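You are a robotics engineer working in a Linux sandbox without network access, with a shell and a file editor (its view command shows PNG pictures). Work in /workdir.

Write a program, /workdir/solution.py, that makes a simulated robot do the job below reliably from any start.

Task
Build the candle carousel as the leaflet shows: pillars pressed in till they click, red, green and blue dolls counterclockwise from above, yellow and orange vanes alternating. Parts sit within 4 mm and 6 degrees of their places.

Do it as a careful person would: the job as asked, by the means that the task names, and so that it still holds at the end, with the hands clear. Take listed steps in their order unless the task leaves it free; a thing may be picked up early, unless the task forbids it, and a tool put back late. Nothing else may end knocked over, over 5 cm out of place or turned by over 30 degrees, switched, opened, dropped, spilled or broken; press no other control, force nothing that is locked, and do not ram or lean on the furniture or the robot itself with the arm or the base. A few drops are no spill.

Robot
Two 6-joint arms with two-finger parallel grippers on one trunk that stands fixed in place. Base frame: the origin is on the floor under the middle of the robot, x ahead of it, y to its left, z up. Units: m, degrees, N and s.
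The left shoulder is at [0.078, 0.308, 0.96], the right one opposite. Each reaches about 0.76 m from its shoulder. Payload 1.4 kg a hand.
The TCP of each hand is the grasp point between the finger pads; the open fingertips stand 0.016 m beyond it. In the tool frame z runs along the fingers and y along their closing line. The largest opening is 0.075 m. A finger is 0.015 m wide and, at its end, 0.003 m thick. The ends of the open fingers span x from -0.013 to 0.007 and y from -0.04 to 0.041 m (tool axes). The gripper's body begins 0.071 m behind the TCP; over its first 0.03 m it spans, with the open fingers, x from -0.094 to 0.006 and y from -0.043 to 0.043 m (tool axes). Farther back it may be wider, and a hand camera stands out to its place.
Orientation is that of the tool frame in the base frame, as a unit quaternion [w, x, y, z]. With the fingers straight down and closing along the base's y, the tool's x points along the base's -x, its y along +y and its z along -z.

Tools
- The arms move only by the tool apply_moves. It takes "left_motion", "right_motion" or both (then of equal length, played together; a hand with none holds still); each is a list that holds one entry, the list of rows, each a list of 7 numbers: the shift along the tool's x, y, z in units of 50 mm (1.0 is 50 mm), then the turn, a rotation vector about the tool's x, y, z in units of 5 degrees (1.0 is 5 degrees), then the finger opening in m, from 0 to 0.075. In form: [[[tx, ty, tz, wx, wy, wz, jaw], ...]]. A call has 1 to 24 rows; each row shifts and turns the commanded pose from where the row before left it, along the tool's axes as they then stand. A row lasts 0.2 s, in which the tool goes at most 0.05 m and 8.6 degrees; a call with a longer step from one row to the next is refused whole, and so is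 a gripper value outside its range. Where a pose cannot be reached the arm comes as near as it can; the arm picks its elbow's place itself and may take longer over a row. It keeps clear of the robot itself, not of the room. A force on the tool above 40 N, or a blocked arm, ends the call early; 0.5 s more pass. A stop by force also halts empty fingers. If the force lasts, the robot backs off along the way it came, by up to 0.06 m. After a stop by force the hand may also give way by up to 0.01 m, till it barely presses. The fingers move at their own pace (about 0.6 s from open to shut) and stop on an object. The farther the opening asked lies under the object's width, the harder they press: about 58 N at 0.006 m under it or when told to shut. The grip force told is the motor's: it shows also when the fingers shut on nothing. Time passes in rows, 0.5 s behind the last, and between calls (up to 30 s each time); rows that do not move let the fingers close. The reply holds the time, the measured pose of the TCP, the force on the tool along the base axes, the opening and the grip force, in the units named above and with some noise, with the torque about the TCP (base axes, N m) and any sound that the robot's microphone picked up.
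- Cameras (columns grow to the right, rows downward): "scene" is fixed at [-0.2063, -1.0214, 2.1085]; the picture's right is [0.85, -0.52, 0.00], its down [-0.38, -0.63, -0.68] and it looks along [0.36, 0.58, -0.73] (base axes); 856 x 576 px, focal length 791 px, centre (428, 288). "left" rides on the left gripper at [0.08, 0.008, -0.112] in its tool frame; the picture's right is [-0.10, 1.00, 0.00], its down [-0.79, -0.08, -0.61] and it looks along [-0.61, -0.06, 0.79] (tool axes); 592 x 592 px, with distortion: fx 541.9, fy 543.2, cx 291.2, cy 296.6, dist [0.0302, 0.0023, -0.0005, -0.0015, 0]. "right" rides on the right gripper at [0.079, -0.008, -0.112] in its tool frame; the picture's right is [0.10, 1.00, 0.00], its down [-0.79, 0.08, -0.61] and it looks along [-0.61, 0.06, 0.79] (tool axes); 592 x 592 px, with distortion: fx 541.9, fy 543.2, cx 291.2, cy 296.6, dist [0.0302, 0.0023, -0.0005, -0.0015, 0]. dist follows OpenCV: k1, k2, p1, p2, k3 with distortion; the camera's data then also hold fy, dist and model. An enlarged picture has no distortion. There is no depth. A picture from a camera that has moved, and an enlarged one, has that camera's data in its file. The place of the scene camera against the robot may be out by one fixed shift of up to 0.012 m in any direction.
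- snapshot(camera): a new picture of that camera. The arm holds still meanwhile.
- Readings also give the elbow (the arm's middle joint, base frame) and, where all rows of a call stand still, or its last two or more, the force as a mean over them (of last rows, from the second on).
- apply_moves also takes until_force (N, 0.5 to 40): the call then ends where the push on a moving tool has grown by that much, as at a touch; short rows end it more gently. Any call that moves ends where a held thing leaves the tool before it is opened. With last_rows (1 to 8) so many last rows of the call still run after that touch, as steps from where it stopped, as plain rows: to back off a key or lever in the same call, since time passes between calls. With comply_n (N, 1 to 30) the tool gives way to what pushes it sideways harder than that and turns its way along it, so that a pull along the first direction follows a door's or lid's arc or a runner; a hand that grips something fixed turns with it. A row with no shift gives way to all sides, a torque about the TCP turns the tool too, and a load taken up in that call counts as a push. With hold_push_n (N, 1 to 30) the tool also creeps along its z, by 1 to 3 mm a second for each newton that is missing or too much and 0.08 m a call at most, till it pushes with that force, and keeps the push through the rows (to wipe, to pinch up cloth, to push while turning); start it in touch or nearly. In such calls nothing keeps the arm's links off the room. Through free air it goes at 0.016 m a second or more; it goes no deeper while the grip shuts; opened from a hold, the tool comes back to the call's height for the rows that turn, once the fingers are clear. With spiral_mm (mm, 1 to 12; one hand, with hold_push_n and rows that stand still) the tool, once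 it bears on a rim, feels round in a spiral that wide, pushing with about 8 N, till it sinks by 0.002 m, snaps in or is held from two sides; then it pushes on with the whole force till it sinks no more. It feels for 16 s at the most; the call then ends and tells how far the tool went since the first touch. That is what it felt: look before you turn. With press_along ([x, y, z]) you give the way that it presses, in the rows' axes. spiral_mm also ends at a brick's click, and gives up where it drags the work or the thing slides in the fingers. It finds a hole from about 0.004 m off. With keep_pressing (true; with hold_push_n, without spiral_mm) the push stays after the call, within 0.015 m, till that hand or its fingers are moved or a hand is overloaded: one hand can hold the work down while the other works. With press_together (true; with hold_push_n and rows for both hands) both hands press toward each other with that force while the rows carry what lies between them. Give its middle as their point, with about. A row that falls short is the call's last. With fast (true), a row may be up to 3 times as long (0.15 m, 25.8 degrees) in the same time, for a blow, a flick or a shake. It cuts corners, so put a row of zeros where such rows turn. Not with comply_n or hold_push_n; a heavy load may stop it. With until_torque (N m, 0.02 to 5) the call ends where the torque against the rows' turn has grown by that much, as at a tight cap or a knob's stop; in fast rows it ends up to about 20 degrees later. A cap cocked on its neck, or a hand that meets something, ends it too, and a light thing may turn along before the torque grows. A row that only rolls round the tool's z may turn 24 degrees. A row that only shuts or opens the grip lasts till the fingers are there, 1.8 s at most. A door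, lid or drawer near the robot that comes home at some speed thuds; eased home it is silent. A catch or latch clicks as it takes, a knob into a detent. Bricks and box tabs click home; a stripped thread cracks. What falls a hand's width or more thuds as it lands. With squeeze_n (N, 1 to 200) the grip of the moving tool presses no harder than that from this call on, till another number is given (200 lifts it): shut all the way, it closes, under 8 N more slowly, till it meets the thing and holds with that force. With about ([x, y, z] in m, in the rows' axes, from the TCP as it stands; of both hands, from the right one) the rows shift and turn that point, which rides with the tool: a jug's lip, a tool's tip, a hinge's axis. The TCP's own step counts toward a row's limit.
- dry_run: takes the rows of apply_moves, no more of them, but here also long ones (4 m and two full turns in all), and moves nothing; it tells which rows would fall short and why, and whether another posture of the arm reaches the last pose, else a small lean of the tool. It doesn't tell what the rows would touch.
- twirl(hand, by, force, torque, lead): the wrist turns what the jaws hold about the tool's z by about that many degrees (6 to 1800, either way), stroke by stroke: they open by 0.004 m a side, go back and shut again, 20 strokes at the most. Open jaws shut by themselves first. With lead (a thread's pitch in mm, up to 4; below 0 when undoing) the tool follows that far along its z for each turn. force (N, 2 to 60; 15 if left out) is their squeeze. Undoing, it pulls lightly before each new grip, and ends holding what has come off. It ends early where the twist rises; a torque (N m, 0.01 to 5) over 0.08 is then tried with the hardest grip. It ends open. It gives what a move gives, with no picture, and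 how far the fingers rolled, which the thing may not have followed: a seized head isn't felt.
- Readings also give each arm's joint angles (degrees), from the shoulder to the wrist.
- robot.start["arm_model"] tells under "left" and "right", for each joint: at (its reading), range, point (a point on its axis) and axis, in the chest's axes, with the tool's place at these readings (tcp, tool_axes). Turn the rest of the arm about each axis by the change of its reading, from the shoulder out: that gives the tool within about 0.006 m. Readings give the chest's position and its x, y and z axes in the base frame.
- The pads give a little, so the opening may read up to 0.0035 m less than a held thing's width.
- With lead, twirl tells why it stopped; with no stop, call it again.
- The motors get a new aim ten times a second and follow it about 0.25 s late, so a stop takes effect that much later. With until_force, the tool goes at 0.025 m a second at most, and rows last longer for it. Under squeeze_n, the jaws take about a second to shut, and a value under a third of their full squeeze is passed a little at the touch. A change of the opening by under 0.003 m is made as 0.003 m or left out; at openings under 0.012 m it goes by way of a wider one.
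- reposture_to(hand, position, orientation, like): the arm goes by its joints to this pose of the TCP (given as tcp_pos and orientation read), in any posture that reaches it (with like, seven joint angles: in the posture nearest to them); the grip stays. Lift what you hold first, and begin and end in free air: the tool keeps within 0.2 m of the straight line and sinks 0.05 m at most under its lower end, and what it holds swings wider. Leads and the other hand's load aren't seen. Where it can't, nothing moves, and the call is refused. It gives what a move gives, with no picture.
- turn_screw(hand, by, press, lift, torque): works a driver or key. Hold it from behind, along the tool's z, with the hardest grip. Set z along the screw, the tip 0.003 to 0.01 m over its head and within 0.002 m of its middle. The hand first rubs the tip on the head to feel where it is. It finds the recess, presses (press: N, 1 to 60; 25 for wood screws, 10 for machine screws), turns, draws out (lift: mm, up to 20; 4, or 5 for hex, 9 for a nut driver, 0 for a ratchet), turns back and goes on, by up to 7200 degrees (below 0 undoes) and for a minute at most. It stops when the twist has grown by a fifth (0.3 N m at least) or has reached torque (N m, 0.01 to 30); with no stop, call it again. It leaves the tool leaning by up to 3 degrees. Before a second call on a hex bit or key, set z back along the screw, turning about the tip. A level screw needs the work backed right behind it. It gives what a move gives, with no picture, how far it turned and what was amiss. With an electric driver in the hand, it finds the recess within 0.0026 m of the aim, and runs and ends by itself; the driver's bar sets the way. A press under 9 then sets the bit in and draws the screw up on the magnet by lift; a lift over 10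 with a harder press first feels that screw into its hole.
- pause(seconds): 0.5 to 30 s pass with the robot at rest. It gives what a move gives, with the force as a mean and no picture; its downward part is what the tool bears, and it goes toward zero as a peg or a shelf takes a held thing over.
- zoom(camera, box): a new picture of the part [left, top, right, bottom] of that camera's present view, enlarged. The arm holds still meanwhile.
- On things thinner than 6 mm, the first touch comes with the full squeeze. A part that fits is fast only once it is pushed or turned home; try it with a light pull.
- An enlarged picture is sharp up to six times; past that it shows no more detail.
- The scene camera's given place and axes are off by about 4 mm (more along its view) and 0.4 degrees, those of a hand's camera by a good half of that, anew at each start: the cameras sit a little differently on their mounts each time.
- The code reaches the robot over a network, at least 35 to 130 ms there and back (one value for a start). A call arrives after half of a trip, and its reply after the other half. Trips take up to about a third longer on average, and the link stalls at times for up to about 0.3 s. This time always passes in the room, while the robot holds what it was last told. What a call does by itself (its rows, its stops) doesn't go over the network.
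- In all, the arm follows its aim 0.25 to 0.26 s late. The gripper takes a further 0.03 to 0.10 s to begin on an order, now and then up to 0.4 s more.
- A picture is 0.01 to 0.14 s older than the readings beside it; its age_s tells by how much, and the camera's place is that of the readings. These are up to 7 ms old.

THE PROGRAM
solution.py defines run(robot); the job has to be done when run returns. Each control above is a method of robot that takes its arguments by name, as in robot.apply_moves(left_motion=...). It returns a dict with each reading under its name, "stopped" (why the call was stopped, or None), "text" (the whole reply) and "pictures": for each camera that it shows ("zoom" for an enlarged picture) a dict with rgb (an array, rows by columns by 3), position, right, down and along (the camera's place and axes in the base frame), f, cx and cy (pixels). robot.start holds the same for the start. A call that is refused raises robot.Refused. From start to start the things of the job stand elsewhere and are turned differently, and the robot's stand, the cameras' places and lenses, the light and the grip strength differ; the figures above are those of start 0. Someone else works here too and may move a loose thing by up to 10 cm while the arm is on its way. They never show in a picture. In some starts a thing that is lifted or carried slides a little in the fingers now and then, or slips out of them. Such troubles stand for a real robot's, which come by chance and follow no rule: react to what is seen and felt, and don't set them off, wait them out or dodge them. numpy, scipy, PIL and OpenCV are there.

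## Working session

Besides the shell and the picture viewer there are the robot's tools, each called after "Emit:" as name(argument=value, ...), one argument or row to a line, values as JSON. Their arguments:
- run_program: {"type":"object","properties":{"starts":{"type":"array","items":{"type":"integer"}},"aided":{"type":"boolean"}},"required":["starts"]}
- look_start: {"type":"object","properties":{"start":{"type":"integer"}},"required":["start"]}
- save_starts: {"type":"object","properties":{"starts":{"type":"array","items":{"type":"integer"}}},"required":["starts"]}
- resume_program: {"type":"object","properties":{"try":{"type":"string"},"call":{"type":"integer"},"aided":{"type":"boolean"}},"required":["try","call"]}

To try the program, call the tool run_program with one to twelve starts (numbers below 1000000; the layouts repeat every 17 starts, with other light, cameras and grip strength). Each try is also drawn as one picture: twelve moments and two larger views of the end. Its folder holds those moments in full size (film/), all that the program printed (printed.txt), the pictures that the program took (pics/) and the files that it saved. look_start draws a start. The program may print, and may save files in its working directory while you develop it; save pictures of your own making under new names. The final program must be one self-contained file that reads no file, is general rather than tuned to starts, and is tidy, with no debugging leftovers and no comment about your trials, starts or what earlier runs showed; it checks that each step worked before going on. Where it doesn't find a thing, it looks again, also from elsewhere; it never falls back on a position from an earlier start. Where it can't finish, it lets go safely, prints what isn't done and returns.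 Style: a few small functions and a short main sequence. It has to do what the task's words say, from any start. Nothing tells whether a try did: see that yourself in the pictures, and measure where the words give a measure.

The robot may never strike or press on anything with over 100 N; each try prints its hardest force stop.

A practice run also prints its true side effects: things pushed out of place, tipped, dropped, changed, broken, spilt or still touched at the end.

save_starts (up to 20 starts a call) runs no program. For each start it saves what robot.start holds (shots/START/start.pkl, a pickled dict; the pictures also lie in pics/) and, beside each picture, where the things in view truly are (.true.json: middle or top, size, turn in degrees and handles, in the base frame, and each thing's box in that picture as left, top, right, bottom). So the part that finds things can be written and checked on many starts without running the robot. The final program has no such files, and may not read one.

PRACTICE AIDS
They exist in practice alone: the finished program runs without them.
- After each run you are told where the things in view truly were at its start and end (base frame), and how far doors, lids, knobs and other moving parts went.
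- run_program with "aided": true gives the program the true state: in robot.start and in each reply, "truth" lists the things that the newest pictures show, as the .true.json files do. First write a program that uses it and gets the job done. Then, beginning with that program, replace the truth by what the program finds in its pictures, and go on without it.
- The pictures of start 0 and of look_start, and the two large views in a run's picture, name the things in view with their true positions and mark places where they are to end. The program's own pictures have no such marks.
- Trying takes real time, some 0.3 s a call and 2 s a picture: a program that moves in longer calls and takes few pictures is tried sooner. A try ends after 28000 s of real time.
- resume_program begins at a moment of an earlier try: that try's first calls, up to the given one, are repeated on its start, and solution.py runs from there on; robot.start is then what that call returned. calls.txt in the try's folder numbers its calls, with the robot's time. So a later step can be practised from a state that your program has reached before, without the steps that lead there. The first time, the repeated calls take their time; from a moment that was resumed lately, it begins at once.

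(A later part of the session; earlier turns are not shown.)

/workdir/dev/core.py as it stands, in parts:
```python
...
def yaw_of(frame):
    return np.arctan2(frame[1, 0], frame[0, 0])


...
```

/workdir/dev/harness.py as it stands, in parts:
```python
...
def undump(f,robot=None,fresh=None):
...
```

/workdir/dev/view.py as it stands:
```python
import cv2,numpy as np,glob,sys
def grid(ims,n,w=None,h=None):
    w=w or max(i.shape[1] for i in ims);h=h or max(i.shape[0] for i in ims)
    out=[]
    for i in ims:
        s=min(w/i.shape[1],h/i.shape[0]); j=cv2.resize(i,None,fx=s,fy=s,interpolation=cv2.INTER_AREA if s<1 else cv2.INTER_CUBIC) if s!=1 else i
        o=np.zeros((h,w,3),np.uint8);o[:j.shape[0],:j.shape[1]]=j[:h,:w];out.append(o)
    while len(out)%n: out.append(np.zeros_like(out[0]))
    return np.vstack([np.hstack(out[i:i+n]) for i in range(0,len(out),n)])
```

Emit:
run_program(
  starts=[680,681,682,683,685,686,687,688,690,691,692,693],
)

```text
start 680: the program ran to its end; ended at 1910 s after 1235 calls; force stops 0; side effects: none; picture: runs/029_start680/film.png
truly, at the start (base frame, m): carousel base middle [0.562, 0.048, 0.75], turned -90.0 degrees; doll turntable middle [0.415, 0.415, 0.834], turned -104.0 degrees; red carousel doll middle [0.542, 0.214, 0.773], turned -90.0 degrees; green carousel doll middle [0.533, 0.33, 0.773], turned -68.0 degrees; blue carousel doll middle [0.498, 0.236, 0.773], turned -82.0 degrees; carousel bridge middle [0.639, 0.271, 0.747], turned -74.0 degrees; rotor hub middle [0.571, 0.438, 0.762], turned -102.0 degrees; yellow vane middle [0.424, -0.166, 0.766], turned 6.0 degrees; orange vane middle [0.429, -0.216, 0.766], turned 6.0 degrees; yellow vane middle [0.445, -0.365, 0.766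], turned 6.0 degrees; orange vane middle [0.435, -0.266, 0.766], turned 6.0 degrees; yellow vane middle [0.451, -0.415, 0.766], turned 6.0 degrees; orange vane middle [0.44, -0.315, 0.766], turned 6.0 degrees; tea light middle [0.641, -0.133, 0.748], turned -90.0 degrees; tea light middle [0.549, -0.149, 0.748], turned -71.0 degrees; tea light middle [0.542, -0.267, 0.748], turned -124.0 degrees
truly, at the end (base frame, m): carousel base middle [0.479, 0.028, 0.75], turned 0.0 degrees; doll turntable middle [0.479, 0.028, 0.833], turned -21.0 degrees; red carousel doll middle [0.445, 0.023, 0.801], turned -127.0 degrees; green carousel doll middle [0.5, 0.001, 0.801], turned 61.0 degrees; blue carousel doll middle [0.491, 0.06, 0.801], turned 108.0 degrees; carousel bridge middle [0.479, 0.028, 0.883], turned 0.0 degrees; rotor hub middle [0.479, 0.028, 0.925], turned -59.0 degrees; yellow vane middle [0.545, 0.029, 0.923], turned 1.0 degrees; orange vane middle [0.513, -0.029, 0.923], turned -59.0 degrees; yellow vane middle [0.445, 0.085, 0.923], turned 121.0 degrees; orange vane middle [0.412, 0.027, 0.923], turned -179.0 degrees; yellow vane middle [0.446, -0.03, 0.923], turned -119.0 degrees; orange vane middle [0.511, 0.086, 0.923], turned 61.0 degrees; tea light middle [0.542, -0.035, 0.763], turned -14.0 degrees; tea light middle [0.541, 0.092, 0.763], turned -134.0 degrees; tea light middle [0.415, -0.036, 0.763], turned -19.0 degrees
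ok t=1910

start 681: the program ran to its end; ended at 1527 s after 982 calls; force stops 0; side effects: none; picture: runs/029_start681/film.png
truly, at the start (base frame, m): carousel base middle [0.545, 0.051, 0.75], turned -91.0 degrees; doll turntable middle [0.4, 0.423, 0.834], turned -81.0 degrees; red carousel doll middle [0.638, 0.234, 0.773], turned -112.0 degrees; green carousel doll middle [0.505, 0.323, 0.773], turned -110.0 degrees; blue carousel doll middle [0.499, 0.227, 0.773], turned -74.0 degrees; carousel bridge middle [0.57, 0.286, 0.747], turned -84.0 degrees; rotor hub middle [0.545, 0.449, 0.762], turned -129.0 degrees; yellow vane middle [0.421, -0.143, 0.766], turned 3.0 degrees; orange vane middle [0.424, -0.193, 0.766], turned 3.0 degrees; yellow vane middle [0.433, -0.343, 0.766], turned 3.0 degrees; orange vane middle [0.427, -0.243, 0.766], turned 3.0 degrees; yellow vane middle [0.436, -0.393, 0.766], turned 3.0 degrees; orange vane middle [0.43, -0.293, 0.766], turned 3.0 degrees; tea light middle [0.507, -0.117, 0.748], turned -93.0 degrees; tea light middle [0.552, -0.243, 0.748], turned -89.0 degrees; tea light middle [0.615, -0.318, 0.748], turned -110.0 degrees
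truly, at the end (base frame, m): carousel base middle [0.47, 0.044, 0.75], turned -175.0 degrees; doll turntable middle [0.47, 0.044, 0.833], turned 16.0 degrees; red carousel doll middle [0.503, 0.035, 0.801], turned 65.0 degrees; green carousel doll middle [0.461, 0.077, 0.801], turned -116.0 degrees; blue carousel doll middle [0.446, 0.019, 0.801], turned -42.0 degrees; carousel bridge middle [0.47, 0.044, 0.883], turned 5.0 degrees; rotor hub middle [0.47, 0.044, 0.925], turned -124.0 degrees; yellow vane middle [0.536, 0.039, 0.923], turned -4.0 degrees; orange vane middle [0.507, 0.099, 0.923], turned 56.0 degrees; yellow vane middle [0.44, 0.103, 0.923], turned 116.0 degrees; orange vane middle [0.5, -0.016, 0.923], turned -64.0 degrees; yellow vane middle [0.433, -0.012, 0.923], turned -124.0 degrees; orange vane middle [0.404, 0.048, 0.923], turned 176.0 degrees; tea light middle [0.539, -0.014, 0.763], turned -23.0 degrees; tea light middle [0.527, 0.113, 0.763], turned -164.0 degrees; tea light middle [0.4, 0.101, 0.763], turned 26.0 degrees
ok t=1527

start 682: the program ran to its end; ended at 1803 s after 1236 calls; force stops 0; side effects: none; picture: runs/029_start682/film.png
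truly, at the start (base frame, m): carousel base middle [0.551, 0.04, 0.75], turned -86.0 degrees; doll turntable middle [0.423, 0.415, 0.834], turned -78.0 degrees; red carousel doll middle [0.587, 0.203, 0.773], turned -62.0 degrees; green carousel doll middle [0.402, 0.204, 0.773], turned -92.0 degrees; blue carousel doll middle [0.529, 0.198, 0.773], turned -98.0 degrees; carousel bridge middle [0.646, 0.302, 0.747], turned -87.0 degrees; rotor hub middle [0.549, 0.426, 0.762], turned -86.0 degrees; yellow vane middle [0.429, -0.135, 0.766], turned -5.0 degrees; orange vane middle [0.425, -0.184, 0.766], turned -5.0 degrees; yellow vane middle [0.413, -0.334, 0.766], turned -5.0 degrees; orange vane middle [0.421, -0.234, 0.766], turned -5.0 degrees; yellow vane middle [0.409, -0.384, 0.766], turned -5.0 degrees; orange vane middle [0.417, -0.284, 0.766], turned -5.0 degrees; tea light middle [0.594, -0.133, 0.748], turned -115.0 degrees; tea light middle [0.543, -0.217, 0.748], turned -101.0 degrees; tea light middle [0.655, -0.186, 0.748], turned -92.0 degrees
truly, at the end (base frame, m): carousel base middle [0.481, 0.031, 0.75], turned -1.0 degrees; doll turntable middle [0.481, 0.031, 0.833], turned -22.0 degrees; red carousel doll middle [0.447, 0.026, 0.801], turned -105.0 degrees; green carousel doll middle [0.502, 0.004, 0.801], turned -2.0 degrees; blue carousel doll middle [0.494, 0.063, 0.801], turned 115.0 degrees; carousel bridge middle [0.48, 0.03, 0.883], turned -1.0 degrees; rotor hub middle [0.48, 0.031, 0.925], turned -53.0 degrees; yellow vane middle [0.546, 0.039, 0.923], turned 7.0 degrees; orange vane middle [0.506, 0.092, 0.923], turned 67.0 degrees; yellow vane middle [0.44, 0.084, 0.923], turned 127.0 degrees; orange vane middle [0.521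, -0.022, 0.923], turned -53.0 degrees; yellow vane middle [0.455, -0.03, 0.923], turned -113.0 degrees; orange vane middle [0.415, 0.023, 0.923], turned -173.0 degrees; tea light middle [0.418, 0.096, 0.763], turned -30.0 degrees; tea light middle [0.545, 0.094, 0.763], turned -22.0 degrees; tea light middle [0.542, -0.034, 0.763], turned -8.0 degrees
ok t=1802

start 683: the program ran to its end; ended at 1732 s after 1162 calls; force stops 0; side effects: none; picture: runs/029_start683/film.png
truly, at the start (base frame, m): carousel base middle [0.549, 0.037, 0.75], turned -91.0 degrees; doll turntable middle [0.386, 0.371, 0.834], turned -73.0 degrees; red carousel doll middle [0.578, 0.243, 0.773], turned -115.0 degrees; green carousel doll middle [0.558, 0.356, 0.773], turned -87.0 degrees; blue carousel doll middle [0.529, 0.254, 0.773], turned -86.0 degrees; carousel bridge middle [0.656, 0.288, 0.747], turned -93.0 degrees; rotor hub middle [0.568, 0.456, 0.762], turned -89.0 degrees; yellow vane middle [0.436, -0.163, 0.766], turned -2.0 degrees; orange vane middle [0.435, -0.213, 0.766], turned -2.0 degrees; yellow vane middle [0.43, -0.363, 0.766], turned -2.0 degrees; orange vane middle [0.433, -0.263, 0.766], turned -2.0 degrees; yellow vane middle [0.429, -0.413, 0.766], turned -2.0 degrees; orange vane middle [0.432, -0.313, 0.766], turned -2.0 degrees; tea light middle [0.574, -0.142, 0.748], turned -80.0 degrees; tea light middle [0.644, -0.204, 0.748], turned -110.0 degrees; tea light middle [0.537, -0.253, 0.748], turned -59.0 degrees
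truly, at the end (base frame, m): carousel base middle [0.479, 0.021, 0.75], turned -178.0 degrees; doll turntable middle [0.479, 0.021, 0.833], turned 15.0 degrees; red carousel doll middle [0.47, 0.054, 0.801], turned -122.0 degrees; green carousel doll middle [0.455, -0.003, 0.801], turned 28.0 degrees; blue carousel doll middle [0.512, 0.012, 0.801], turned 106.0 degrees; carousel bridge middle [0.479, 0.021, 0.883], turned -178.0 degrees; rotor hub middle [0.479, 0.021, 0.925], turned -59.0 degrees; yellow vane middle [0.446, -0.037, 0.923], turned -119.0 degrees; orange vane middle [0.511, 0.079, 0.923], turned 61.0 degrees; yellow vane middle [0.445, 0.078, 0.923], turned 121.0 degrees; orange vane middle [0.513, -0.036, 0.923], turned -59.0 degrees; yellow vane middle [0.546, 0.021, 0.923], turned 1.0 degrees; orange vane middle [0.413, 0.02, 0.923], turned -179.0 degrees; tea light middle [0.417, -0.045, 0.763], turned -22.0 degrees; tea light middle [0.545, -0.04, 0.763], turned -46.0 degrees; tea light middle [0.54, 0.087, 0.763], turned 0.0 degrees
ok t=1732

start 685: the program ran to its end; ended at 1883 s after 1259 calls; force stops 0; side effects: none; picture: runs/029_start685/film.png
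truly, at the start (base frame, m): carousel base middle [0.565, 0.049, 0.75], turned -90.0 degrees; doll turntable middle [0.379, 0.343, 0.834], turned -86.0 degrees; red carousel doll middle [0.488, 0.215, 0.773], turned -108.0 degrees; green carousel doll middle [0.502, 0.317, 0.773], turned -114.0 degrees; blue carousel doll middle [0.523, 0.271, 0.773], turned -86.0 degrees; carousel bridge middle [0.587, 0.274, 0.747], turned -84.0 degrees; rotor hub middle [0.675, 0.436, 0.762], turned -121.0 degrees; yellow vane middle [0.436, -0.124, 0.766], turned 6.0 degrees; orange vane middle [0.44, -0.174, 0.766], turned 6.0 degrees; yellow vane middle [0.455, -0.323, 0.766], turned 6.0 degrees; orange vane middle [0.445, -0.224, 0.766], turned 6.0 degrees; yellow vane middle [0.46, -0.373, 0.766], turned 6.0 degrees; orange vane middle [0.45, -0.273, 0.766], turned 6.0 degrees; tea light middle [0.638, -0.166, 0.748], turned -88.0 degrees; tea light middle [0.547, -0.125, 0.748], turned -116.0 degrees; tea light middle [0.598, -0.273, 0.748], turned -120.0 degrees
truly, at the end (base frame, m): carousel base middle [0.482, 0.027, 0.75], turned -177.0 degrees; doll turntable middle [0.482, 0.028, 0.833], turned -19.0 degrees; red carousel doll middle [0.448, 0.022, 0.801], turned -48.0 degrees; green carousel doll middle [0.504, 0.002, 0.801], turned 30.0 degrees; blue carousel doll middle [0.493, 0.06, 0.801], turned 177.0 degrees; carousel bridge middle [0.482, 0.027, 0.883], turned 3.0 degrees; rotor hub middle [0.482, 0.028, 0.925], turned -113.0 degrees; yellow vane middle [0.456, -0.034, 0.923], turned -113.0 degrees; orange vane middle [0.508, 0.089, 0.923], turned 67.0 degrees; yellow vane middle [0.548, 0.035, 0.923], turned 7.0 degrees; orange vane middle [0.522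, -0.025, 0.923], turned -53.0 degrees; yellow vane middle [0.441, 0.08, 0.923], turned 127.0 degrees; orange vane middle [0.416, 0.02, 0.923], turned -173.0 degrees; tea light middle [0.421, -0.04, 0.763], turned -29.0 degrees; tea light middle [0.541, 0.094, 0.763], turned -141.0 degrees; tea light middle [0.414, 0.087, 0.763], turned -19.0 degrees
ok t=1883

start 686: the program ran to its end; ended at 1701 s after 1106 calls; force stops 0; side effects: none; picture: runs/029_start686/film.png
truly, at the start (base frame, m): carousel base middle [0.542, 0.04, 0.75], turned -91.0 degrees; doll turntable middle [0.397, 0.404, 0.834], turned -72.0 degrees; red carousel doll middle [0.515, 0.202, 0.773], turned -97.0 degrees; green carousel doll middle [0.523, 0.391, 0.773], turned -102.0 degrees; blue carousel doll middle [0.518, 0.259, 0.773], turned -99.0 degrees; carousel bridge middle [0.568, 0.264, 0.747], turned -90.0 degrees; rotor hub middle [0.672, 0.453, 0.762], turned -70.0 degrees; yellow vane middle [0.415, -0.168, 0.766], turned 4.0 degrees; orange vane middle [0.418, -0.218, 0.766], turned 3.0 degrees; yellow vane middle [0.427, -0.368, 0.766], turned 3.0 degrees; orange vane middle [0.421, -0.268, 0.766], turned 3.0 degrees; yellow vane middle [0.43, -0.417, 0.766], turned 3.0 degrees; orange vane middle [0.424, -0.318, 0.766], turned 3.0 degrees; tea light middle [0.619, -0.151, 0.748], turned -78.0 degrees; tea light middle [0.534, -0.148, 0.748], turned -103.0 degrees; tea light middle [0.635, -0.284, 0.748], turned -81.0 degrees
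truly, at the end (base frame, m): carousel base middle [0.476, 0.023, 0.75], turned -178.0 degrees; doll turntable middle [0.476, 0.023, 0.833], turned 134.0 degrees; red carousel doll middle [0.451, -0.001, 0.801], turned -30.0 degrees; green carousel doll middle [0.509, 0.013, 0.801], turned 82.0 degrees; blue carousel doll middle [0.468, 0.056, 0.801], turned -69.0 degrees; carousel bridge middle [0.476, 0.023, 0.883], turned -178.0 degrees; rotor hub middle [0.476, 0.023, 0.925], turned -1.0 degrees; yellow vane middle [0.443, -0.035, 0.923], turned -121.0 degrees; orange vane middle [0.51, 0.08, 0.923], turned 59.0 degrees; yellow vane middle [0.444, 0.08, 0.923], turned 119.0 degrees; orange vane middle [0.41, 0.023, 0.923], turned 179.0 degrees; yellow vane middle [0.543, 0.022, 0.923], turned -1.0 degrees; orange vane middle [0.509, -0.035, 0.923], turned -61.0 degrees; tea light middle [0.541, -0.039, 0.763], turned -25.0 degrees; tea light middle [0.538, 0.088, 0.763], turned -128.0 degrees; tea light middle [0.414, -0.043, 0.763], turned -9.0 degrees
ok t=1701

start 687: the program ran to its end; ended at 1648 s after 1028 calls; force stops 0; side effects: none; picture: runs/029_start687/film.png
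truly, at the start (base frame, m): carousel base middle [0.57, 0.03, 0.75], turned -90.0 degrees; doll turntable middle [0.418, 0.386, 0.834], turned -95.0 degrees; red carousel doll middle [0.514, 0.201, 0.773], turned -72.0 degrees; green carousel doll middle [0.533, 0.384, 0.773], turned -93.0 degrees; blue carousel doll middle [0.523, 0.285, 0.773], turned -107.0 degrees; carousel bridge middle [0.588, 0.256, 0.747], turned -94.0 degrees; rotor hub middle [0.666, 0.336, 0.762], turned -90.0 degrees; yellow vane middle [0.417, -0.156, 0.766], turned -1.0 degrees; orange vane middle [0.416, -0.206, 0.766], turned -1.0 degrees; yellow vane middle [0.412, -0.356, 0.766], turned -1.0 degrees; orange vane middle [0.415, -0.256, 0.766], turned -1.0 degrees; yellow vane middle [0.411, -0.406, 0.766], turned -1.0 degrees; orange vane middle [0.413, -0.306, 0.766], turned -1.0 degrees; tea light middle [0.575, -0.129, 0.748], turned -82.0 degrees; tea light middle [0.514, -0.17, 0.748], turned -105.0 degrees; tea light middle [0.513, -0.267, 0.748], turned -123.0 degrees
truly, at the end (base frame, m): carousel base middle [0.486, 0.027, 0.75], turned -1.0 degrees; doll turntable middle [0.486, 0.027, 0.833], turned 12.0 degrees; red carousel doll middle [0.461, 0.004, 0.801], turned -19.0 degrees; green carousel doll middle [0.519, 0.016, 0.801], turned 48.0 degrees; blue carousel doll middle [0.479, 0.06, 0.801], turned -116.0 degrees; carousel bridge middle [0.486, 0.027, 0.883], turned -1.0 degrees; rotor hub middle [0.486, 0.027, 0.925], turned -56.0 degrees; yellow vane middle [0.456, -0.033, 0.923], turned -116.0 degrees; orange vane middle [0.515, 0.086, 0.923], turned 64.0 degrees; yellow vane middle [0.552, 0.031, 0.923], turned 4.0 degrees; orange vane middle [0.523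, -0.029, 0.923], turned -56.0 degrees; yellow vane middle [0.449, 0.082, 0.923], turned 124.0 degrees; orange vane middle [0.42, 0.023, 0.923], turned -176.0 degrees; tea light middle [0.423, 0.092, 0.763], turned -103.0 degrees; tea light middle [0.55, 0.089, 0.763], turned -120.0 degrees; tea light middle [0.42, -0.036, 0.763], turned 5.0 degrees
ok t=1648

start 688: the program ran to its end; ended at 1772 s after 1161 calls; force stops 0; side effects: none; picture: runs/029_start688/film.png
truly, at the start (base frame, m): carousel base middle [0.541, 0.043, 0.75], turned -84.0 degrees; doll turntable middle [0.417, 0.428, 0.834], turned -96.0 degrees; green carousel doll middle [0.503, 0.334, 0.773], turned -124.0 degrees; blue carousel doll middle [0.569, 0.314, 0.773], turned -89.0 degrees; carousel bridge middle [0.661, 0.302, 0.747], turned -122.0 degrees; rotor hub middle [0.635, 0.45, 0.762], turned -67.0 degrees; yellow vane middle [0.46, -0.176, 0.766], turned -3.0 degrees; orange vane middle [0.457, -0.226, 0.766], turned -3.0 degrees; yellow vane middle [0.448, -0.376, 0.766], turned -3.0 degrees; orange vane middle [0.454, -0.276, 0.766], turned -3.0 degrees; yellow vane middle [0.445, -0.426, 0.766], turned -3.0 degrees; orange vane middle [0.451, -0.326, 0.766], turned -3.0 degrees; tea light middle [0.565, -0.13, 0.748], turned -84.0 degrees; tea light middle [0.627, -0.219, 0.748], turned -115.0 degrees; tea light middle [0.547, -0.272, 0.748], turned -99.0 degrees; tea light middle [0.561, -0.386, 0.748], turned -103.0 degrees
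truly, at the end (base frame, m): carousel base middle [0.48, 0.016, 0.75], turned -5.0 degrees; doll turntable middle [0.48, 0.016, 0.833], turned -24.0 degrees; red carousel doll middle [0.5, -0.012, 0.801], turned -4.0 degrees; green carousel doll middle [0.494, 0.047, 0.801], turned 162.0 degrees; blue carousel doll middle [0.446, 0.012, 0.801], turned -67.0 degrees; carousel bridge middle [0.479, 0.015, 0.883], turned 175.0 degrees; rotor hub middle [0.48, 0.016, 0.925], turned -62.0 degrees; yellow vane middle [0.448, 0.075, 0.923], turned 118.0 degrees; orange vane middle [0.515, 0.072, 0.923], turned 58.0 degrees; yellow vane middle [0.546, 0.013, 0.923], turned -2.0 degrees; orange vane middle [0.51, -0.043, 0.923], turned -62.0 degrees; yellow vane middle [0.444, -0.04, 0.923], turned -122.0 degrees; orange vane middle [0.413, 0.018, 0.923], turned 178.0 degrees; tea light middle [0.537, -0.054, 0.763], turned 22.0 degrees; tea light middle [0.41, -0.042, 0.763], turned -86.0 degrees; tea light middle [0.422, 0.085, 0.763], turned -52.0 degrees
ok t=1772

start 690: the program ran to its end; ended at 1778 s after 1223 calls; force stops 0; side effects: none; picture: runs/029_start690/film.png
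truly, at the start (base frame, m): carousel base middle [0.57, 0.03, 0.75], turned -90.0 degrees; doll turntable middle [0.419, 0.36, 0.834], turned -100.0 degrees; red carousel doll middle [0.49, 0.2, 0.773], turned -81.0 degrees; green carousel doll middle [0.521, 0.332, 0.773], turned -88.0 degrees; blue carousel doll middle [0.527, 0.278, 0.773], turned -59.0 degrees; carousel bridge middle [0.589, 0.301, 0.747], turned -81.0 degrees; rotor hub middle [0.651, 0.452, 0.762], turned -79.0 degrees; yellow vane middle [0.425, -0.129, 0.766], turned 0.0 degrees; orange vane middle [0.425, -0.179, 0.766], turned 0.0 degrees; yellow vane middle [0.424, -0.329, 0.766], turned 0.0 degrees; orange vane middle [0.425, -0.229, 0.766], turned 0.0 degrees; yellow vane middle [0.424, -0.379, 0.766], turned 0.0 degrees; orange vane middle [0.424, -0.279, 0.766], turned 0.0 degrees; tea light middle [0.61, -0.13, 0.748], turned -117.0 degrees; tea light middle [0.653, -0.199, 0.748], turned -72.0 degrees; tea light middle [0.615, -0.276, 0.748], turned -120.0 degrees
truly, at the end (base frame, m): carousel base middle [0.491, 0.024, 0.75], turned -4.0 degrees; doll turntable middle [0.491, 0.024, 0.833], turned 17.0 degrees; red carousel doll middle [0.468, 0.0, 0.801], turned -38.0 degrees; green carousel doll middle [0.524, 0.016, 0.801], turned 68.0 degrees; blue carousel doll middle [0.481, 0.057, 0.801], turned -100.0 degrees; carousel bridge middle [0.491, 0.024, 0.883], turned -4.0 degrees; rotor hub middle [0.491, 0.024, 0.925], turned -2.0 degrees; yellow vane middle [0.557, 0.022, 0.923], turned -2.0 degrees; orange vane middle [0.526, 0.081, 0.923], turned 58.0 degrees; yellow vane middle [0.46, 0.083, 0.923], turned 118.0 degrees; orange vane middle [0.522, -0.035,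 0.923], turned -62.0 degrees; yellow vane middle [0.456, -0.032, 0.923], turned -122.0 degrees; orange vane middle [0.425, 0.027, 0.923], turned 178.0 degrees; tea light middle [0.432, 0.092, 0.763], turned 161.0 degrees; tea light middle [0.55, -0.044, 0.763], turned 12.0 degrees; tea light middle [0.423, -0.035, 0.763], turned -54.0 degrees
ok t=1778

start 691: the program ran to its end; ended at 1636 s after 1089 calls; force stops 0; side effects: none; picture: runs/029_start691/film.png
truly, at the start (base frame, m): carousel base middle [0.55, 0.039, 0.75], turned -84.0 degrees; doll turntable middle [0.423, 0.401, 0.834], turned -98.0 degrees; green carousel doll middle [0.526, 0.37, 0.773], turned -72.0 degrees; blue carousel doll middle [0.527, 0.302, 0.773], turned -88.0 degrees; carousel bridge middle [0.584, 0.285, 0.747], turned -94.0 degrees; rotor hub middle [0.679, 0.436, 0.762], turned -54.0 degrees; yellow vane middle [0.436, -0.175, 0.766], turned 1.0 degrees; orange vane middle [0.438, -0.225, 0.766], turned 1.0 degrees; yellow vane middle [0.441, -0.375, 0.766], turned 1.0 degrees; orange vane middle [0.439, -0.275, 0.766], turned 1.0 degrees; yellow vane middle [0.442, -0.425, 0.766], turned 1.0 degrees; orange vane middle [0.44, -0.325, 0.766], turned 1.0 degrees; tea light middle [0.618, -0.183, 0.748], turned -94.0 degrees; tea light middle [0.544, -0.166, 0.748], turned -112.0 degrees; tea light middle [0.664, -0.296, 0.748], turned -91.0 degrees; tea light middle [0.598, -0.3, 0.748], turned -78.0 degrees
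truly, at the end (base frame, m): carousel base middle [0.484, 0.019, 0.75], turned -3.0 degrees; doll turntable middle [0.484, 0.019, 0.833], turned 14.0 degrees; red carousel doll middle [0.46, -0.005, 0.801], turned -24.0 degrees; green carousel doll middle [0.517, 0.01, 0.801], turned 68.0 degrees; blue carousel doll middle [0.476, 0.052, 0.801], turned -176.0 degrees; carousel bridge middle [0.484, 0.018, 0.883], turned 177.0 degrees; rotor hub middle [0.484, 0.019, 0.925], turned -59.0 degrees; yellow vane middle [0.452, -0.04, 0.923], turned -119.0 degrees; orange vane middle [0.516, 0.077, 0.923], turned 61.0 degrees; yellow vane middle [0.449, 0.075, 0.923], turned 121.0 degrees; orange vane middle [0.418, 0.017, 0.923], turned -179.0 degrees; yellow vane middle [0.551, 0.02, 0.923], turned 2.0 degrees; orange vane middle [0.519, -0.038, 0.923], turned -59.0 degrees; tea light middle [0.417, -0.042, 0.763], turned -29.0 degrees; tea light middle [0.55, 0.08, 0.763], turned -177.0 degrees; tea light middle [0.544, -0.048, 0.763], turned -7.0 degrees
ok t=1636

start 692: the program ran to its end; ended at 1550 s after 1023 calls; force stops 0; side effects: none; picture: runs/029_start692/film.png
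truly, at the start (base frame, m): carousel base middle [0.564, 0.043, 0.75], turned -88.0 degrees; doll turntable middle [0.375, 0.34, 0.834], turned -92.0 degrees; red carousel doll middle [0.552, 0.217, 0.773], turned -81.0 degrees; green carousel doll middle [0.496, 0.21, 0.773], turned -111.0 degrees; blue carousel doll middle [0.561, 0.303, 0.773], turned -119.0 degrees; carousel bridge middle [0.638, 0.273, 0.747], turned -94.0 degrees; rotor hub middle [0.594, 0.459, 0.762], turned -125.0 degrees; yellow vane middle [0.437, -0.162, 0.766], turned -3.0 degrees; orange vane middle [0.435, -0.211, 0.766], turned -3.0 degrees; yellow vane middle [0.427, -0.361, 0.766], turned -3.0 degrees; orange vane middle [0.432, -0.261, 0.766], turned -3.0 degrees; yellow vane middle [0.424, -0.411, 0.766], turned -3.0 degrees; orange vane middle [0.429, -0.311, 0.766], turned -3.0 degrees; tea light middle [0.631, -0.132, 0.748], turned -92.0 degrees; tea light middle [0.637, -0.213, 0.748], turned -69.0 degrees; tea light middle [0.596, -0.283, 0.748], turned -113.0 degrees
truly, at the end (base frame, m): carousel base middle [0.476, 0.029, 0.75], turned -3.0 degrees; doll turntable middle [0.476, 0.029, 0.833], turned 135.0 degrees; red carousel doll middle [0.467, 0.062, 0.801], turned -135.0 degrees; green carousel doll middle [0.452, 0.004, 0.801], turned -20.0 degrees; blue carousel doll middle [0.51, 0.021, 0.801], turned 65.0 degrees; carousel bridge middle [0.476, 0.029, 0.883], turned 177.0 degrees; rotor hub middle [0.476, 0.029, 0.925], turned -117.0 degrees; yellow vane middle [0.543, 0.032, 0.923], turned 3.0 degrees; orange vane middle [0.506, 0.088, 0.923], turned 63.0 degrees; yellow vane middle [0.44, 0.084, 0.923], turned 123.0 degrees; orange vane middle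 [0.512, -0.027, 0.923], turned -57.0 degrees; yellow vane middle [0.446, -0.03, 0.923], turned -117.0 degrees; orange vane middle [0.41, 0.025, 0.923], turned -177.0 degrees; tea light middle [0.409, -0.032, 0.763], turned -39.0 degrees; tea light middle [0.536, -0.038, 0.763], turned 1.0 degrees; tea light middle [0.415, 0.095, 0.763], turned -17.0 degrees
ok t=1550

start 693: the program ran to its end; ended at 1495 s after 975 calls; force stops 0; side effects: none; picture: runs/029_start693/film.png
truly, at the start (base frame, m): carousel base middle [0.522, 0.037, 0.75], turned -92.0 degrees; doll turntable middle [0.406, 0.416, 0.834], turned -77.0 degrees; red carousel doll middle [0.507, 0.221, 0.773], turned -84.0 degrees; green carousel doll middle [0.526, 0.342, 0.773], turned -90.0 degrees; blue carousel doll middle [0.525, 0.27, 0.773], turned -88.0 degrees; carousel bridge middle [0.615, 0.285, 0.747], turned -57.0 degrees; rotor hub middle [0.574, 0.489, 0.762], turned -86.0 degrees; yellow vane middle [0.419, -0.173, 0.766], turned 7.0 degrees; orange vane middle [0.425, -0.223, 0.766], turned 7.0 degrees; yellow vane middle [0.444, -0.372, 0.766], turned 7.0 degrees; orange vane middle [0.431, -0.273, 0.766], turned 7.0 degrees; yellow vane middle [0.45, -0.421, 0.766], turned 7.0 degrees; orange vane middle [0.437, -0.322, 0.766], turned 7.0 degrees; tea light middle [0.512, -0.126, 0.748], turned -94.0 degrees; tea light middle [0.517, -0.2, 0.748], turned -58.0 degrees; tea light middle [0.611, -0.177, 0.748], turned -128.0 degrees
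truly, at the end (base frame, m): carousel base middle [0.481, 0.033, 0.75], turned -176.0 degrees; doll turntable middle [0.481, 0.033, 0.833], turned 14.0 degrees; red carousel doll middle [0.457, 0.009, 0.801], turned -39.0 degrees; green carousel doll middle [0.514, 0.024, 0.801], turned 102.0 degrees; blue carousel doll middle [0.473, 0.066, 0.801], turned 156.0 degrees; carousel bridge middle [0.481, 0.032, 0.883], turned 4.0 degrees; rotor hub middle [0.481, 0.033, 0.925], turned -59.0 degrees; yellow vane middle [0.447, 0.09, 0.923], turned 121.0 degrees; orange vane middle [0.515, -0.024, 0.923], turned -59.0 degrees; yellow vane middle [0.449, -0.025, 0.923], turned -119.0 degrees; orange vane middle [0.415, 0.032, 0.923], turned -179.0 degrees; yellow vane middle [0.548, 0.033, 0.923], turned 1.0 degrees; orange vane middle [0.514, 0.091, 0.923], turned 61.0 degrees; tea light middle [0.54, 0.101, 0.763], turned -129.0 degrees; tea light middle [0.422, -0.035, 0.763], turned 52.0 degrees; tea light middle [0.413, 0.091, 0.763], turned -133.0 degrees
ok t=1495
```

```bash
cd /workdir/dev; for d in ../runs/029*; do echo == ${d: -3}; grep "TROUBLE\|STOPPED\|given up" $d/log.txt | cut -c1-140; done; python3 - <<'E'
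import re,glob,collections,numpy as np
H=collections.defaultdict(list);D=collections.defaultdict(list);S=collections.defaultdict(list)
for d in sorted(glob.glob('/workdir/runs/02[89]*')):
    part=None
    for l in open(d+'/log.txt'):
        m=re.match(r'\s*(\d+)\s+([\d.]+)\s+(.*)',l)
        if not m: continue
        x=m[3]
        if x.startswith('put_in'): part=x.split()[-1];H[part].append(0);D[part].append(0)
        elif x.startswith('hover'): H[part][-1]+=1
        elif x.startswith('dipped'): D[part][-1]+=1
        elif x.startswith('sits'):
            v=np.array(re.findall(r'-?\d+\.\d*',x),float);S[part].append((np.linalg.norm(v[:3]),np.linalg.norm(v[3:])))
for p in H: print(p,'n',len(H[p]),'hover mean %.1f max %d'%(np.mean(H[p]),max(H[p])),'dips',np.bincount(D[p]),'sits max',np.max(S[p],0).round(1),'p90',np.percentile(S[p],90,axis=0).round(1))
E
```

```text
== 680
 555  880.5 TROUBLE Failed the tea light does not sit well
 847 1331.3 TROUBLE Failed the rack came along with the yellow vane
== 681
  25   49.5 TROUBLE Failed the fingers missed the base
== 682
== 683
 425  685.0 TROUBLE Failed the tea light has moved
 825 1272.4 TROUBLE Failed the rack came along with the yellow vane
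1021 1540.1 TROUBLE Failed the rack came along with the yellow vane
== 685
 750 1183.2 TROUBLE Failed the rack came along with the yellow vane
== 686
 502  796.0 TROUBLE Failed the bridge has moved
 604  953.3 TROUBLE Failed the fingers do not get round the hub
 628  995.6 TROUBLE Failed the fingers do not get round the hub
 687 1096.2 TROUBLE Failed the rack came along with the yellow vane
 871 1351.6 TROUBLE Failed the rack came along with the yellow vane
== 687
 643 1056.4    STOPPED out of reach
 644 1057.3 TROUBLE Failed the right arm was stopped on its way
== 688
 779 1192.9 TROUBLE Failed the rack came along with the yellow vane
 797 1230.8 TROUBLE Failed the rack came along with the yellow vane
== 690
   6   13.2  NOTE given up red doll
 655 1011.2 TROUBLE Failed the fingers do not get round the hub
== 691
 519  759.5 TROUBLE Failed the tea light did not go in
== 692
== 693
turntable n 24 hover mean 5.0 max 9 dips [ 1 22  1] sits max [0.6 0.3] p90 [0.5 0.3]
doll n 69 hover mean 4.2 max 10 dips [ 0 69] sits max [0.8 0.2] p90 [0.7 0.1]
pillar n 46 hover mean 4.3 max 9 dips [ 0 46] sits max [0.4 0.5] p90 [0.3 0.4]
light n 108 hover mean 8.6 max 57 dips [ 0 97  8  2  0  0  0  0  0  0  0  0  1] sits max [ 5.2 10.9] p90 [1.  0.4]
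bridge n 21 hover mean 16.4 max 45 dips [0 7 4 4 0 1 1 1 2 1] sits max [0.9 0.7] p90 [0.7 0.4]
hub n 21 hover mean 7.3 max 25 dips [ 0 14  4  1  0  0  1  0  1] sits max [0.8 0.3] p90 [0.7 0.1]
vane n 130 hover mean 11.1 max 46 dips [  6 107  12   4   1] sits max [1.5 3.5] p90 [1.3 3.2]
```

View /workdir/runs/029_start680/film.png

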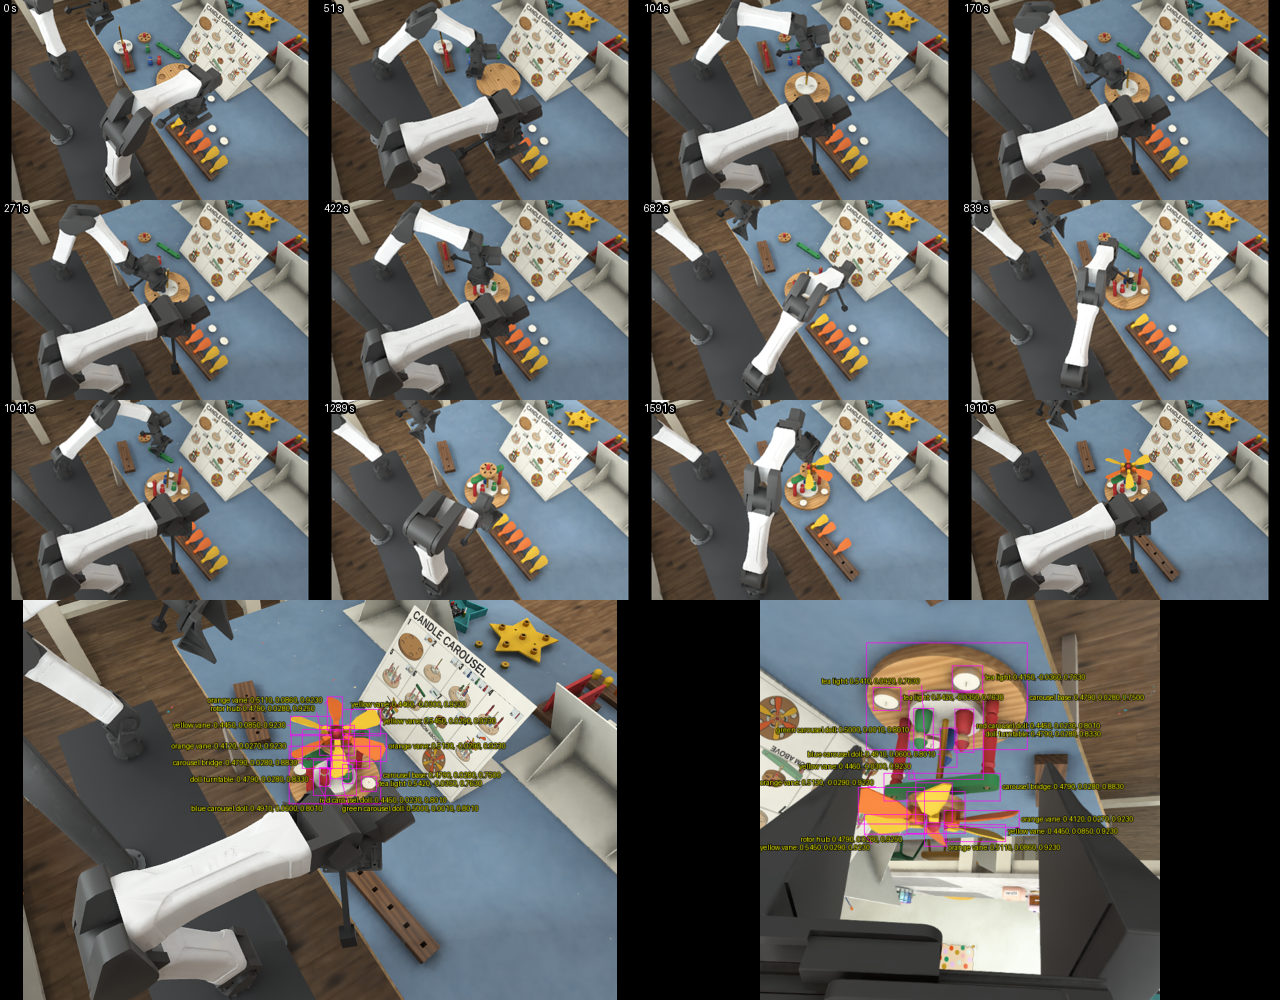

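```bash
cd /workdir/dev; python3 brief.py 029_start691 400 | head -3 | cut -c1-900; python3 brief.py 029_start680 480 | head -3 | cut -c1-700; grep -v " J " ../runs/029_start686/log.txt | awk '$1>=575 && $1<=660' | grep "miss\|plan\|TROUB\|gap" | cut -c1-130;  grep -v " J " ../runs/029_start690/log.txt | awk '$1>=625 && $1<=690' | grep "miss\|plan\|TROUB\|gap" | cut -c1-130; grep -v " J " ../runs/029_start681/log.txt | awk '$1>=15 && $1<=45' | grep "miss\|stroke\|TROUB\|gap\|left to" | cut -c1-130; python3 - <<'E'
from rp import *
for d in sorted(glob.glob('/workdir/runs/029*')):
    a=undump(d+'/ck_14.pkl');b=undump(d+'/end.pkl');c=undump(d+'/ck_01.pkl')
    e=inv(a.rack.frame)@b.rack.frame;h=inv(c.base.frame)@c.holder.frame
    print(d[-3:],'rack',e[:2,3]*1e3,'%.1f'%(yaw_of(e)/DEG),'from start',(b.rack.place-c.rack.place)[:2]*1e3,'holder',(b.holder.place-c.holder.place)[:2]*1e3)
E
```

```text
== 029_start691
 ck9@536 163s: [-1.8 -0.1 6.7] h4 [-1.5 -0.4 5.] h3 [-0.9 0.1 4.9] h8 [-0.5 -0.2 4.8] h2 [-0.8 0.4 4.7] h14 [-1.9 -0.4 5.1] h2 [-2. -0.3 5.1] @519 TROUBLE Failed the tea light did not go in h2 [-0.6 0.8 0.7] sits [-1. -0.3 0.4] [-0. -0.3 -0.]
 ck10@593 78s: r tea light gap 36.8 h10 [-0.6 -0.9 2.7] [-0.5 -1. 0.4] sits [-0.4 0.9 0.3] [-0.2 -0.2 -0.]
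== 029_start680
 ck11@588 147s: h0 [0.6 -0.9 4.7] h14 [0.3 -0.5 4.8] h7 [0.2 0.6 0.6] sits [0.8 -3.7 3.5] [-9.9 -4.6 -0.4] @555 TROUBLE Failed the tea light does not sit well l tea light gap 37.0 h3 [0.3 0.1 0.3] sits [0.7 0. 0.3] [-0. -0. -0.]
 ck12@619 56s: r tea light gap 36.5 h2 [0.9 -0.2 0.6] sits [-0.3 0.5 0.4] [-0.2 -0.1 -0.]
 584  920.2   plan (np.int64(0), np.int64(0), np.int64(2), np.int64(9)) 9.740969186228575
 588  929.8      miss [  0.    0.9 -26.8] [ 0.1 -0.3  0.2] z 19.2
 590  932.0      miss [ -1.9   1.  -12.9] [ 0.2 -0.5  0.2] z 10.6
 592  934.5      miss [-2.7  2.3 -2.1] [-0.2 -0.5  0.2] z 3.4
 595  939.3      miss [-4.3  1.5 -1.8] [-0.1 -0.3  0. ] z 4.3
 598  944.0      miss [-4.2  1.3 -0.9] [-0.1 -0.5  0. ] z 3.6
 601  948.6      miss [-2.7  1.1 -2.4] [-0.  -0.2  0. ] z 3.6
 604  953.3      miss [-3.   0.9 -1.5] [-0.  -0.3  0. ] z 3.2
 604  953.3 TROUBLE Failed the fingers do not get round the hub
 607  961.8   plan (np.int64(0), np.int64(0), np.int64(5), np.int64(11)) 8.318488669176773
 612  972.2      miss [ -3.3   1.  -27. ] [ 0.2 -0.2 -0.1] z 19.2
 614  974.5      miss [  2.6   2.7 -13.2] [-0.1  0.2  0.3] z 6.1
 616  977.0      miss [-3.  -2.7 -1.6] [ 0.3 -0.4 -0.2] z 3.3
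 619  981.7      miss [-4.5 -0.8 -1.1] [ 0.3 -0.2 -0.4] z 4.2
 622  986.3      miss [-3.9 -1.6 -2.3] [ 0.2 -0.4 -0.3] z 4.5
 625  991.0      miss [-4.7 -0.7 -2.2] [-0.  -0.4 -0.3] z 5.1
 628  995.6      miss [-4.2 -0.7 -2. ] [ 0.1 -0.4 -0.4] z 4.6
 628  995.6 TROUBLE Failed the fingers do not get round the hub
 631 1005.9   plan (np.int64(0), np.int64(0), np.int64(29), np.int64(11)) 8.287448947477026
 635 1013.6      miss [  3.    4.6 -29. ] [-0.3 -0.1 -0.4] z 15.5
 637 1016.1      miss [  0.8   3.5 -13.8] [-0.3 -0.2  0.1] z 7.9
 639 1018.6      miss [-0.2  1.7 -0.7] [-0.5 -0.2  0.1] z 0.6
 640 1021.1      gap 17.2
 634  976.4   plan (np.int64(0), np.int64(0), np.int64(3), np.int64(6)) 10.286165605170547
 639  987.0      miss [ -1.2  -2.6 -27.4] [ 0.  -0.5  0.3] z 23.9
 641  989.4      miss [ -1.7  -2.7 -13.7] [0.3 0.  0.2] z 12.5
 643  992.0      miss [-3.6 -1.5 -0.5] [ 0.1 -0.7  0.1] z 2.4
 646  996.7      miss [-4.5  0.2 -1.5] [ 0.1 -0.8 -0. ] z 3.6
 649 1001.4      miss [-7.1  0.7 -1.5] [ 0.  -1.2 -0. ] z 5.0
 652 1006.5      miss [-4.   0.7 -1.4] [-0.1 -0.8 -0. ] z 3.3
 655 1011.2      miss [-7.   0.5  0.2] [-0.1 -1.3 -0. ] z 3.5
 655 1011.2 TROUBLE Failed the fingers do not get round the hub
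 657 1018.7   plan (np.int64(0), np.int64(0), np.int64(0), np.int64(8)) 9.249886037338424
 661 1026.2      miss [  4.9   4.2 -28.1] [-0.3  0.2 -0.6] z 18.4
 663 1028.8      miss [  1.9   1.4 -13.6] [-0.4  0.1 -0.5] z 9.2
 665 1031.4      miss [ 1.9 -0.9 -2.3] [ 0.2  0.2 -0.2] z 0.5
 668 1035.9      miss [-3.1  3.  -0.7] [-0.4 -0.3  0.5] z 2.5
 671 1040.8      miss [-3.2  2.1 -0.4] [-0.1 -0.5  0.3] z 2.4
 674 1046.0      miss [-0.8  0.8 -1.1] [ 0.1 -0.1  0.2] z 1.4
 675 1048.7      gap 16.9
  15   32.7    left to go [-11.3  69.7  -0. ] -87.23257129138179
  15   32.7  stroke base
  15   32.7     stroke 1 9 0 [np.int64(4), np.int64(3)] 10.874885343511659
  15   32.7     stroke 2 9 0 [np.int64(4), np.int64(3)] 10.579525472077131
  15   32.7     stroke 3 9 1 [np.int64(6), np.int64(8)] 8.295511374269243
  15   32.7     stroke 4 9 1 [np.int64(6), np.int64(8)] 8.295511374269243
  15   32.7     stroke 5 9 1 [np.int64(6), np.int64(8)] 8.295511374269243
  15   32.7     stroke 6 9 1 [np.int64(6), np.int64(8)] 8.295511374269243
  15   32.7     stroke 7 9 1 [np.int64(6), np.int64(8)] 7.6015548972341085
  15   32.7     stroke 8 9 1 [np.int64(6), np.int64(8)] 6.914902502751529
  15   32.7     stroke 9 9 1 [np.int64(6), np.int64(7)] 6.63569095844093
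  19   41.0       miss [  1.1  -1.8 -28.4] [ 0.3 -0.3  0.1] z 22.3
  21   43.4       miss [ -0.9   1.  -12.5] [ 0.  -0.4  0. ] z 10.7
  23   46.0       miss [-0.4 -0.1 -0.6] [ 0.  -0.2 -0.1] z 0.7
  24   47.9       gap 0.0
  25   49.5    FAILED the fingers missed the base
  25   49.5   FAILED the fingers missed the base
  25   49.5  FAILED the fingers missed the base
  25   49.5 TROUBLE Failed the fingers missed the base
  27   56.1    left to go [-11.5  71.5  -0.1] -87.93884223688809
  27   56.1  stroke base
  27   56.1     stroke 1 9 0 [np.int64(4), np.int64(3)] 10.885899463022055
  27   56.1     stroke 2 9 0 [np.int64(4), np.int64(3)] 10.594015024428636
  27   56.1     stroke 3 9 1 [np.int64(6), np.int64(8)] 8.502365027325455
  27   56.1     stroke 4 9 1 [np.int64(6), np.int64(8)] 8.502365027325455
  27   56.1     stroke 5 9 1 [np.int64(6), np.int64(8)] 8.502365027325455
  27   56.1     stroke 6 9 1 [np.int64(6), np.int64(8)] 8.331925753990822
  27   56.1     stroke 7 9 1 [np.int64(6), np.int64(8)] 7.614200619400862
  27   56.1     stroke 8 9 1 [np.int64(6), np.int64(8)] 6.921221896764224
  27   56.1     stroke 9 9 1 [np.int64(6), np.int64(8)] 6.311685761324725
  31   63.7       miss [  1.3  -1.3 -26.7] [-0.1  0.1  0.3] z 19.7
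  33   66.1       miss [ -0.7  -1.3 -12.1] [0.3 0.  0.1] z 9.7
  35   68.7       miss [-0.  -1.4 -0.8] [ 0.2 -0.2  0.1] z 0.6
  36   70.8       gap 8.2
  42   86.5    left to go [ -2.7 -10.5   0. ] -8.582697395933746
  42   86.5  stroke base
  42   86.5     stroke 1 1 1 [np.int64(0), np.int64(6)] 9.82538806016724
680 rack [-5.9 -3.1] 0.4 from start [-0.2 -2.1] holder [-2.9  4. ]
681 rack [-3.1 -1.8] -0.5 from start [-0.4 -2.4] holder [0.3 2.5]
682 rack [-0.2 -1.4] -0.6 from start [-2.6 -4.8] holder [ 2.3 -2.6]
683 rack [-18.5   3.2] -1.4 from start [-17.    0.8] holder [ 1.8 -5.3]
685 rack [-3.6 -1.3] -0.6 from start [-2.8 -5.2] holder [ 0.7 -2.2]
686 rack [-17.6   4.4] -2.8 from start [-13.7   3.2] holder [0.4 2.7]
687 rack [-2.7 -1.9] -0.7 from start [ 1.3 -0.2] holder [-3.3  2.9]
688 rack [-8.   2.4] -0.7 from start [0.2 8.8] holder [-4.5  6.3]
690 rack [-6.4 -0.8] -1.7 from start [-3.5  4.4] holder [-8.4  4. ]
691 rack [-3.3 -0.9] -0.9 from start [-1.7 -2. ] holder [-0.6 -0.7]
692 rack [-1.9 -3. ] -0.2 from start [-0.9 -3.7] holder [ 2.5 -1.5]
693 rack [-7.   0.6] 0.4 from start [-5.9 -0.7] holder [0.6 0.5]
```

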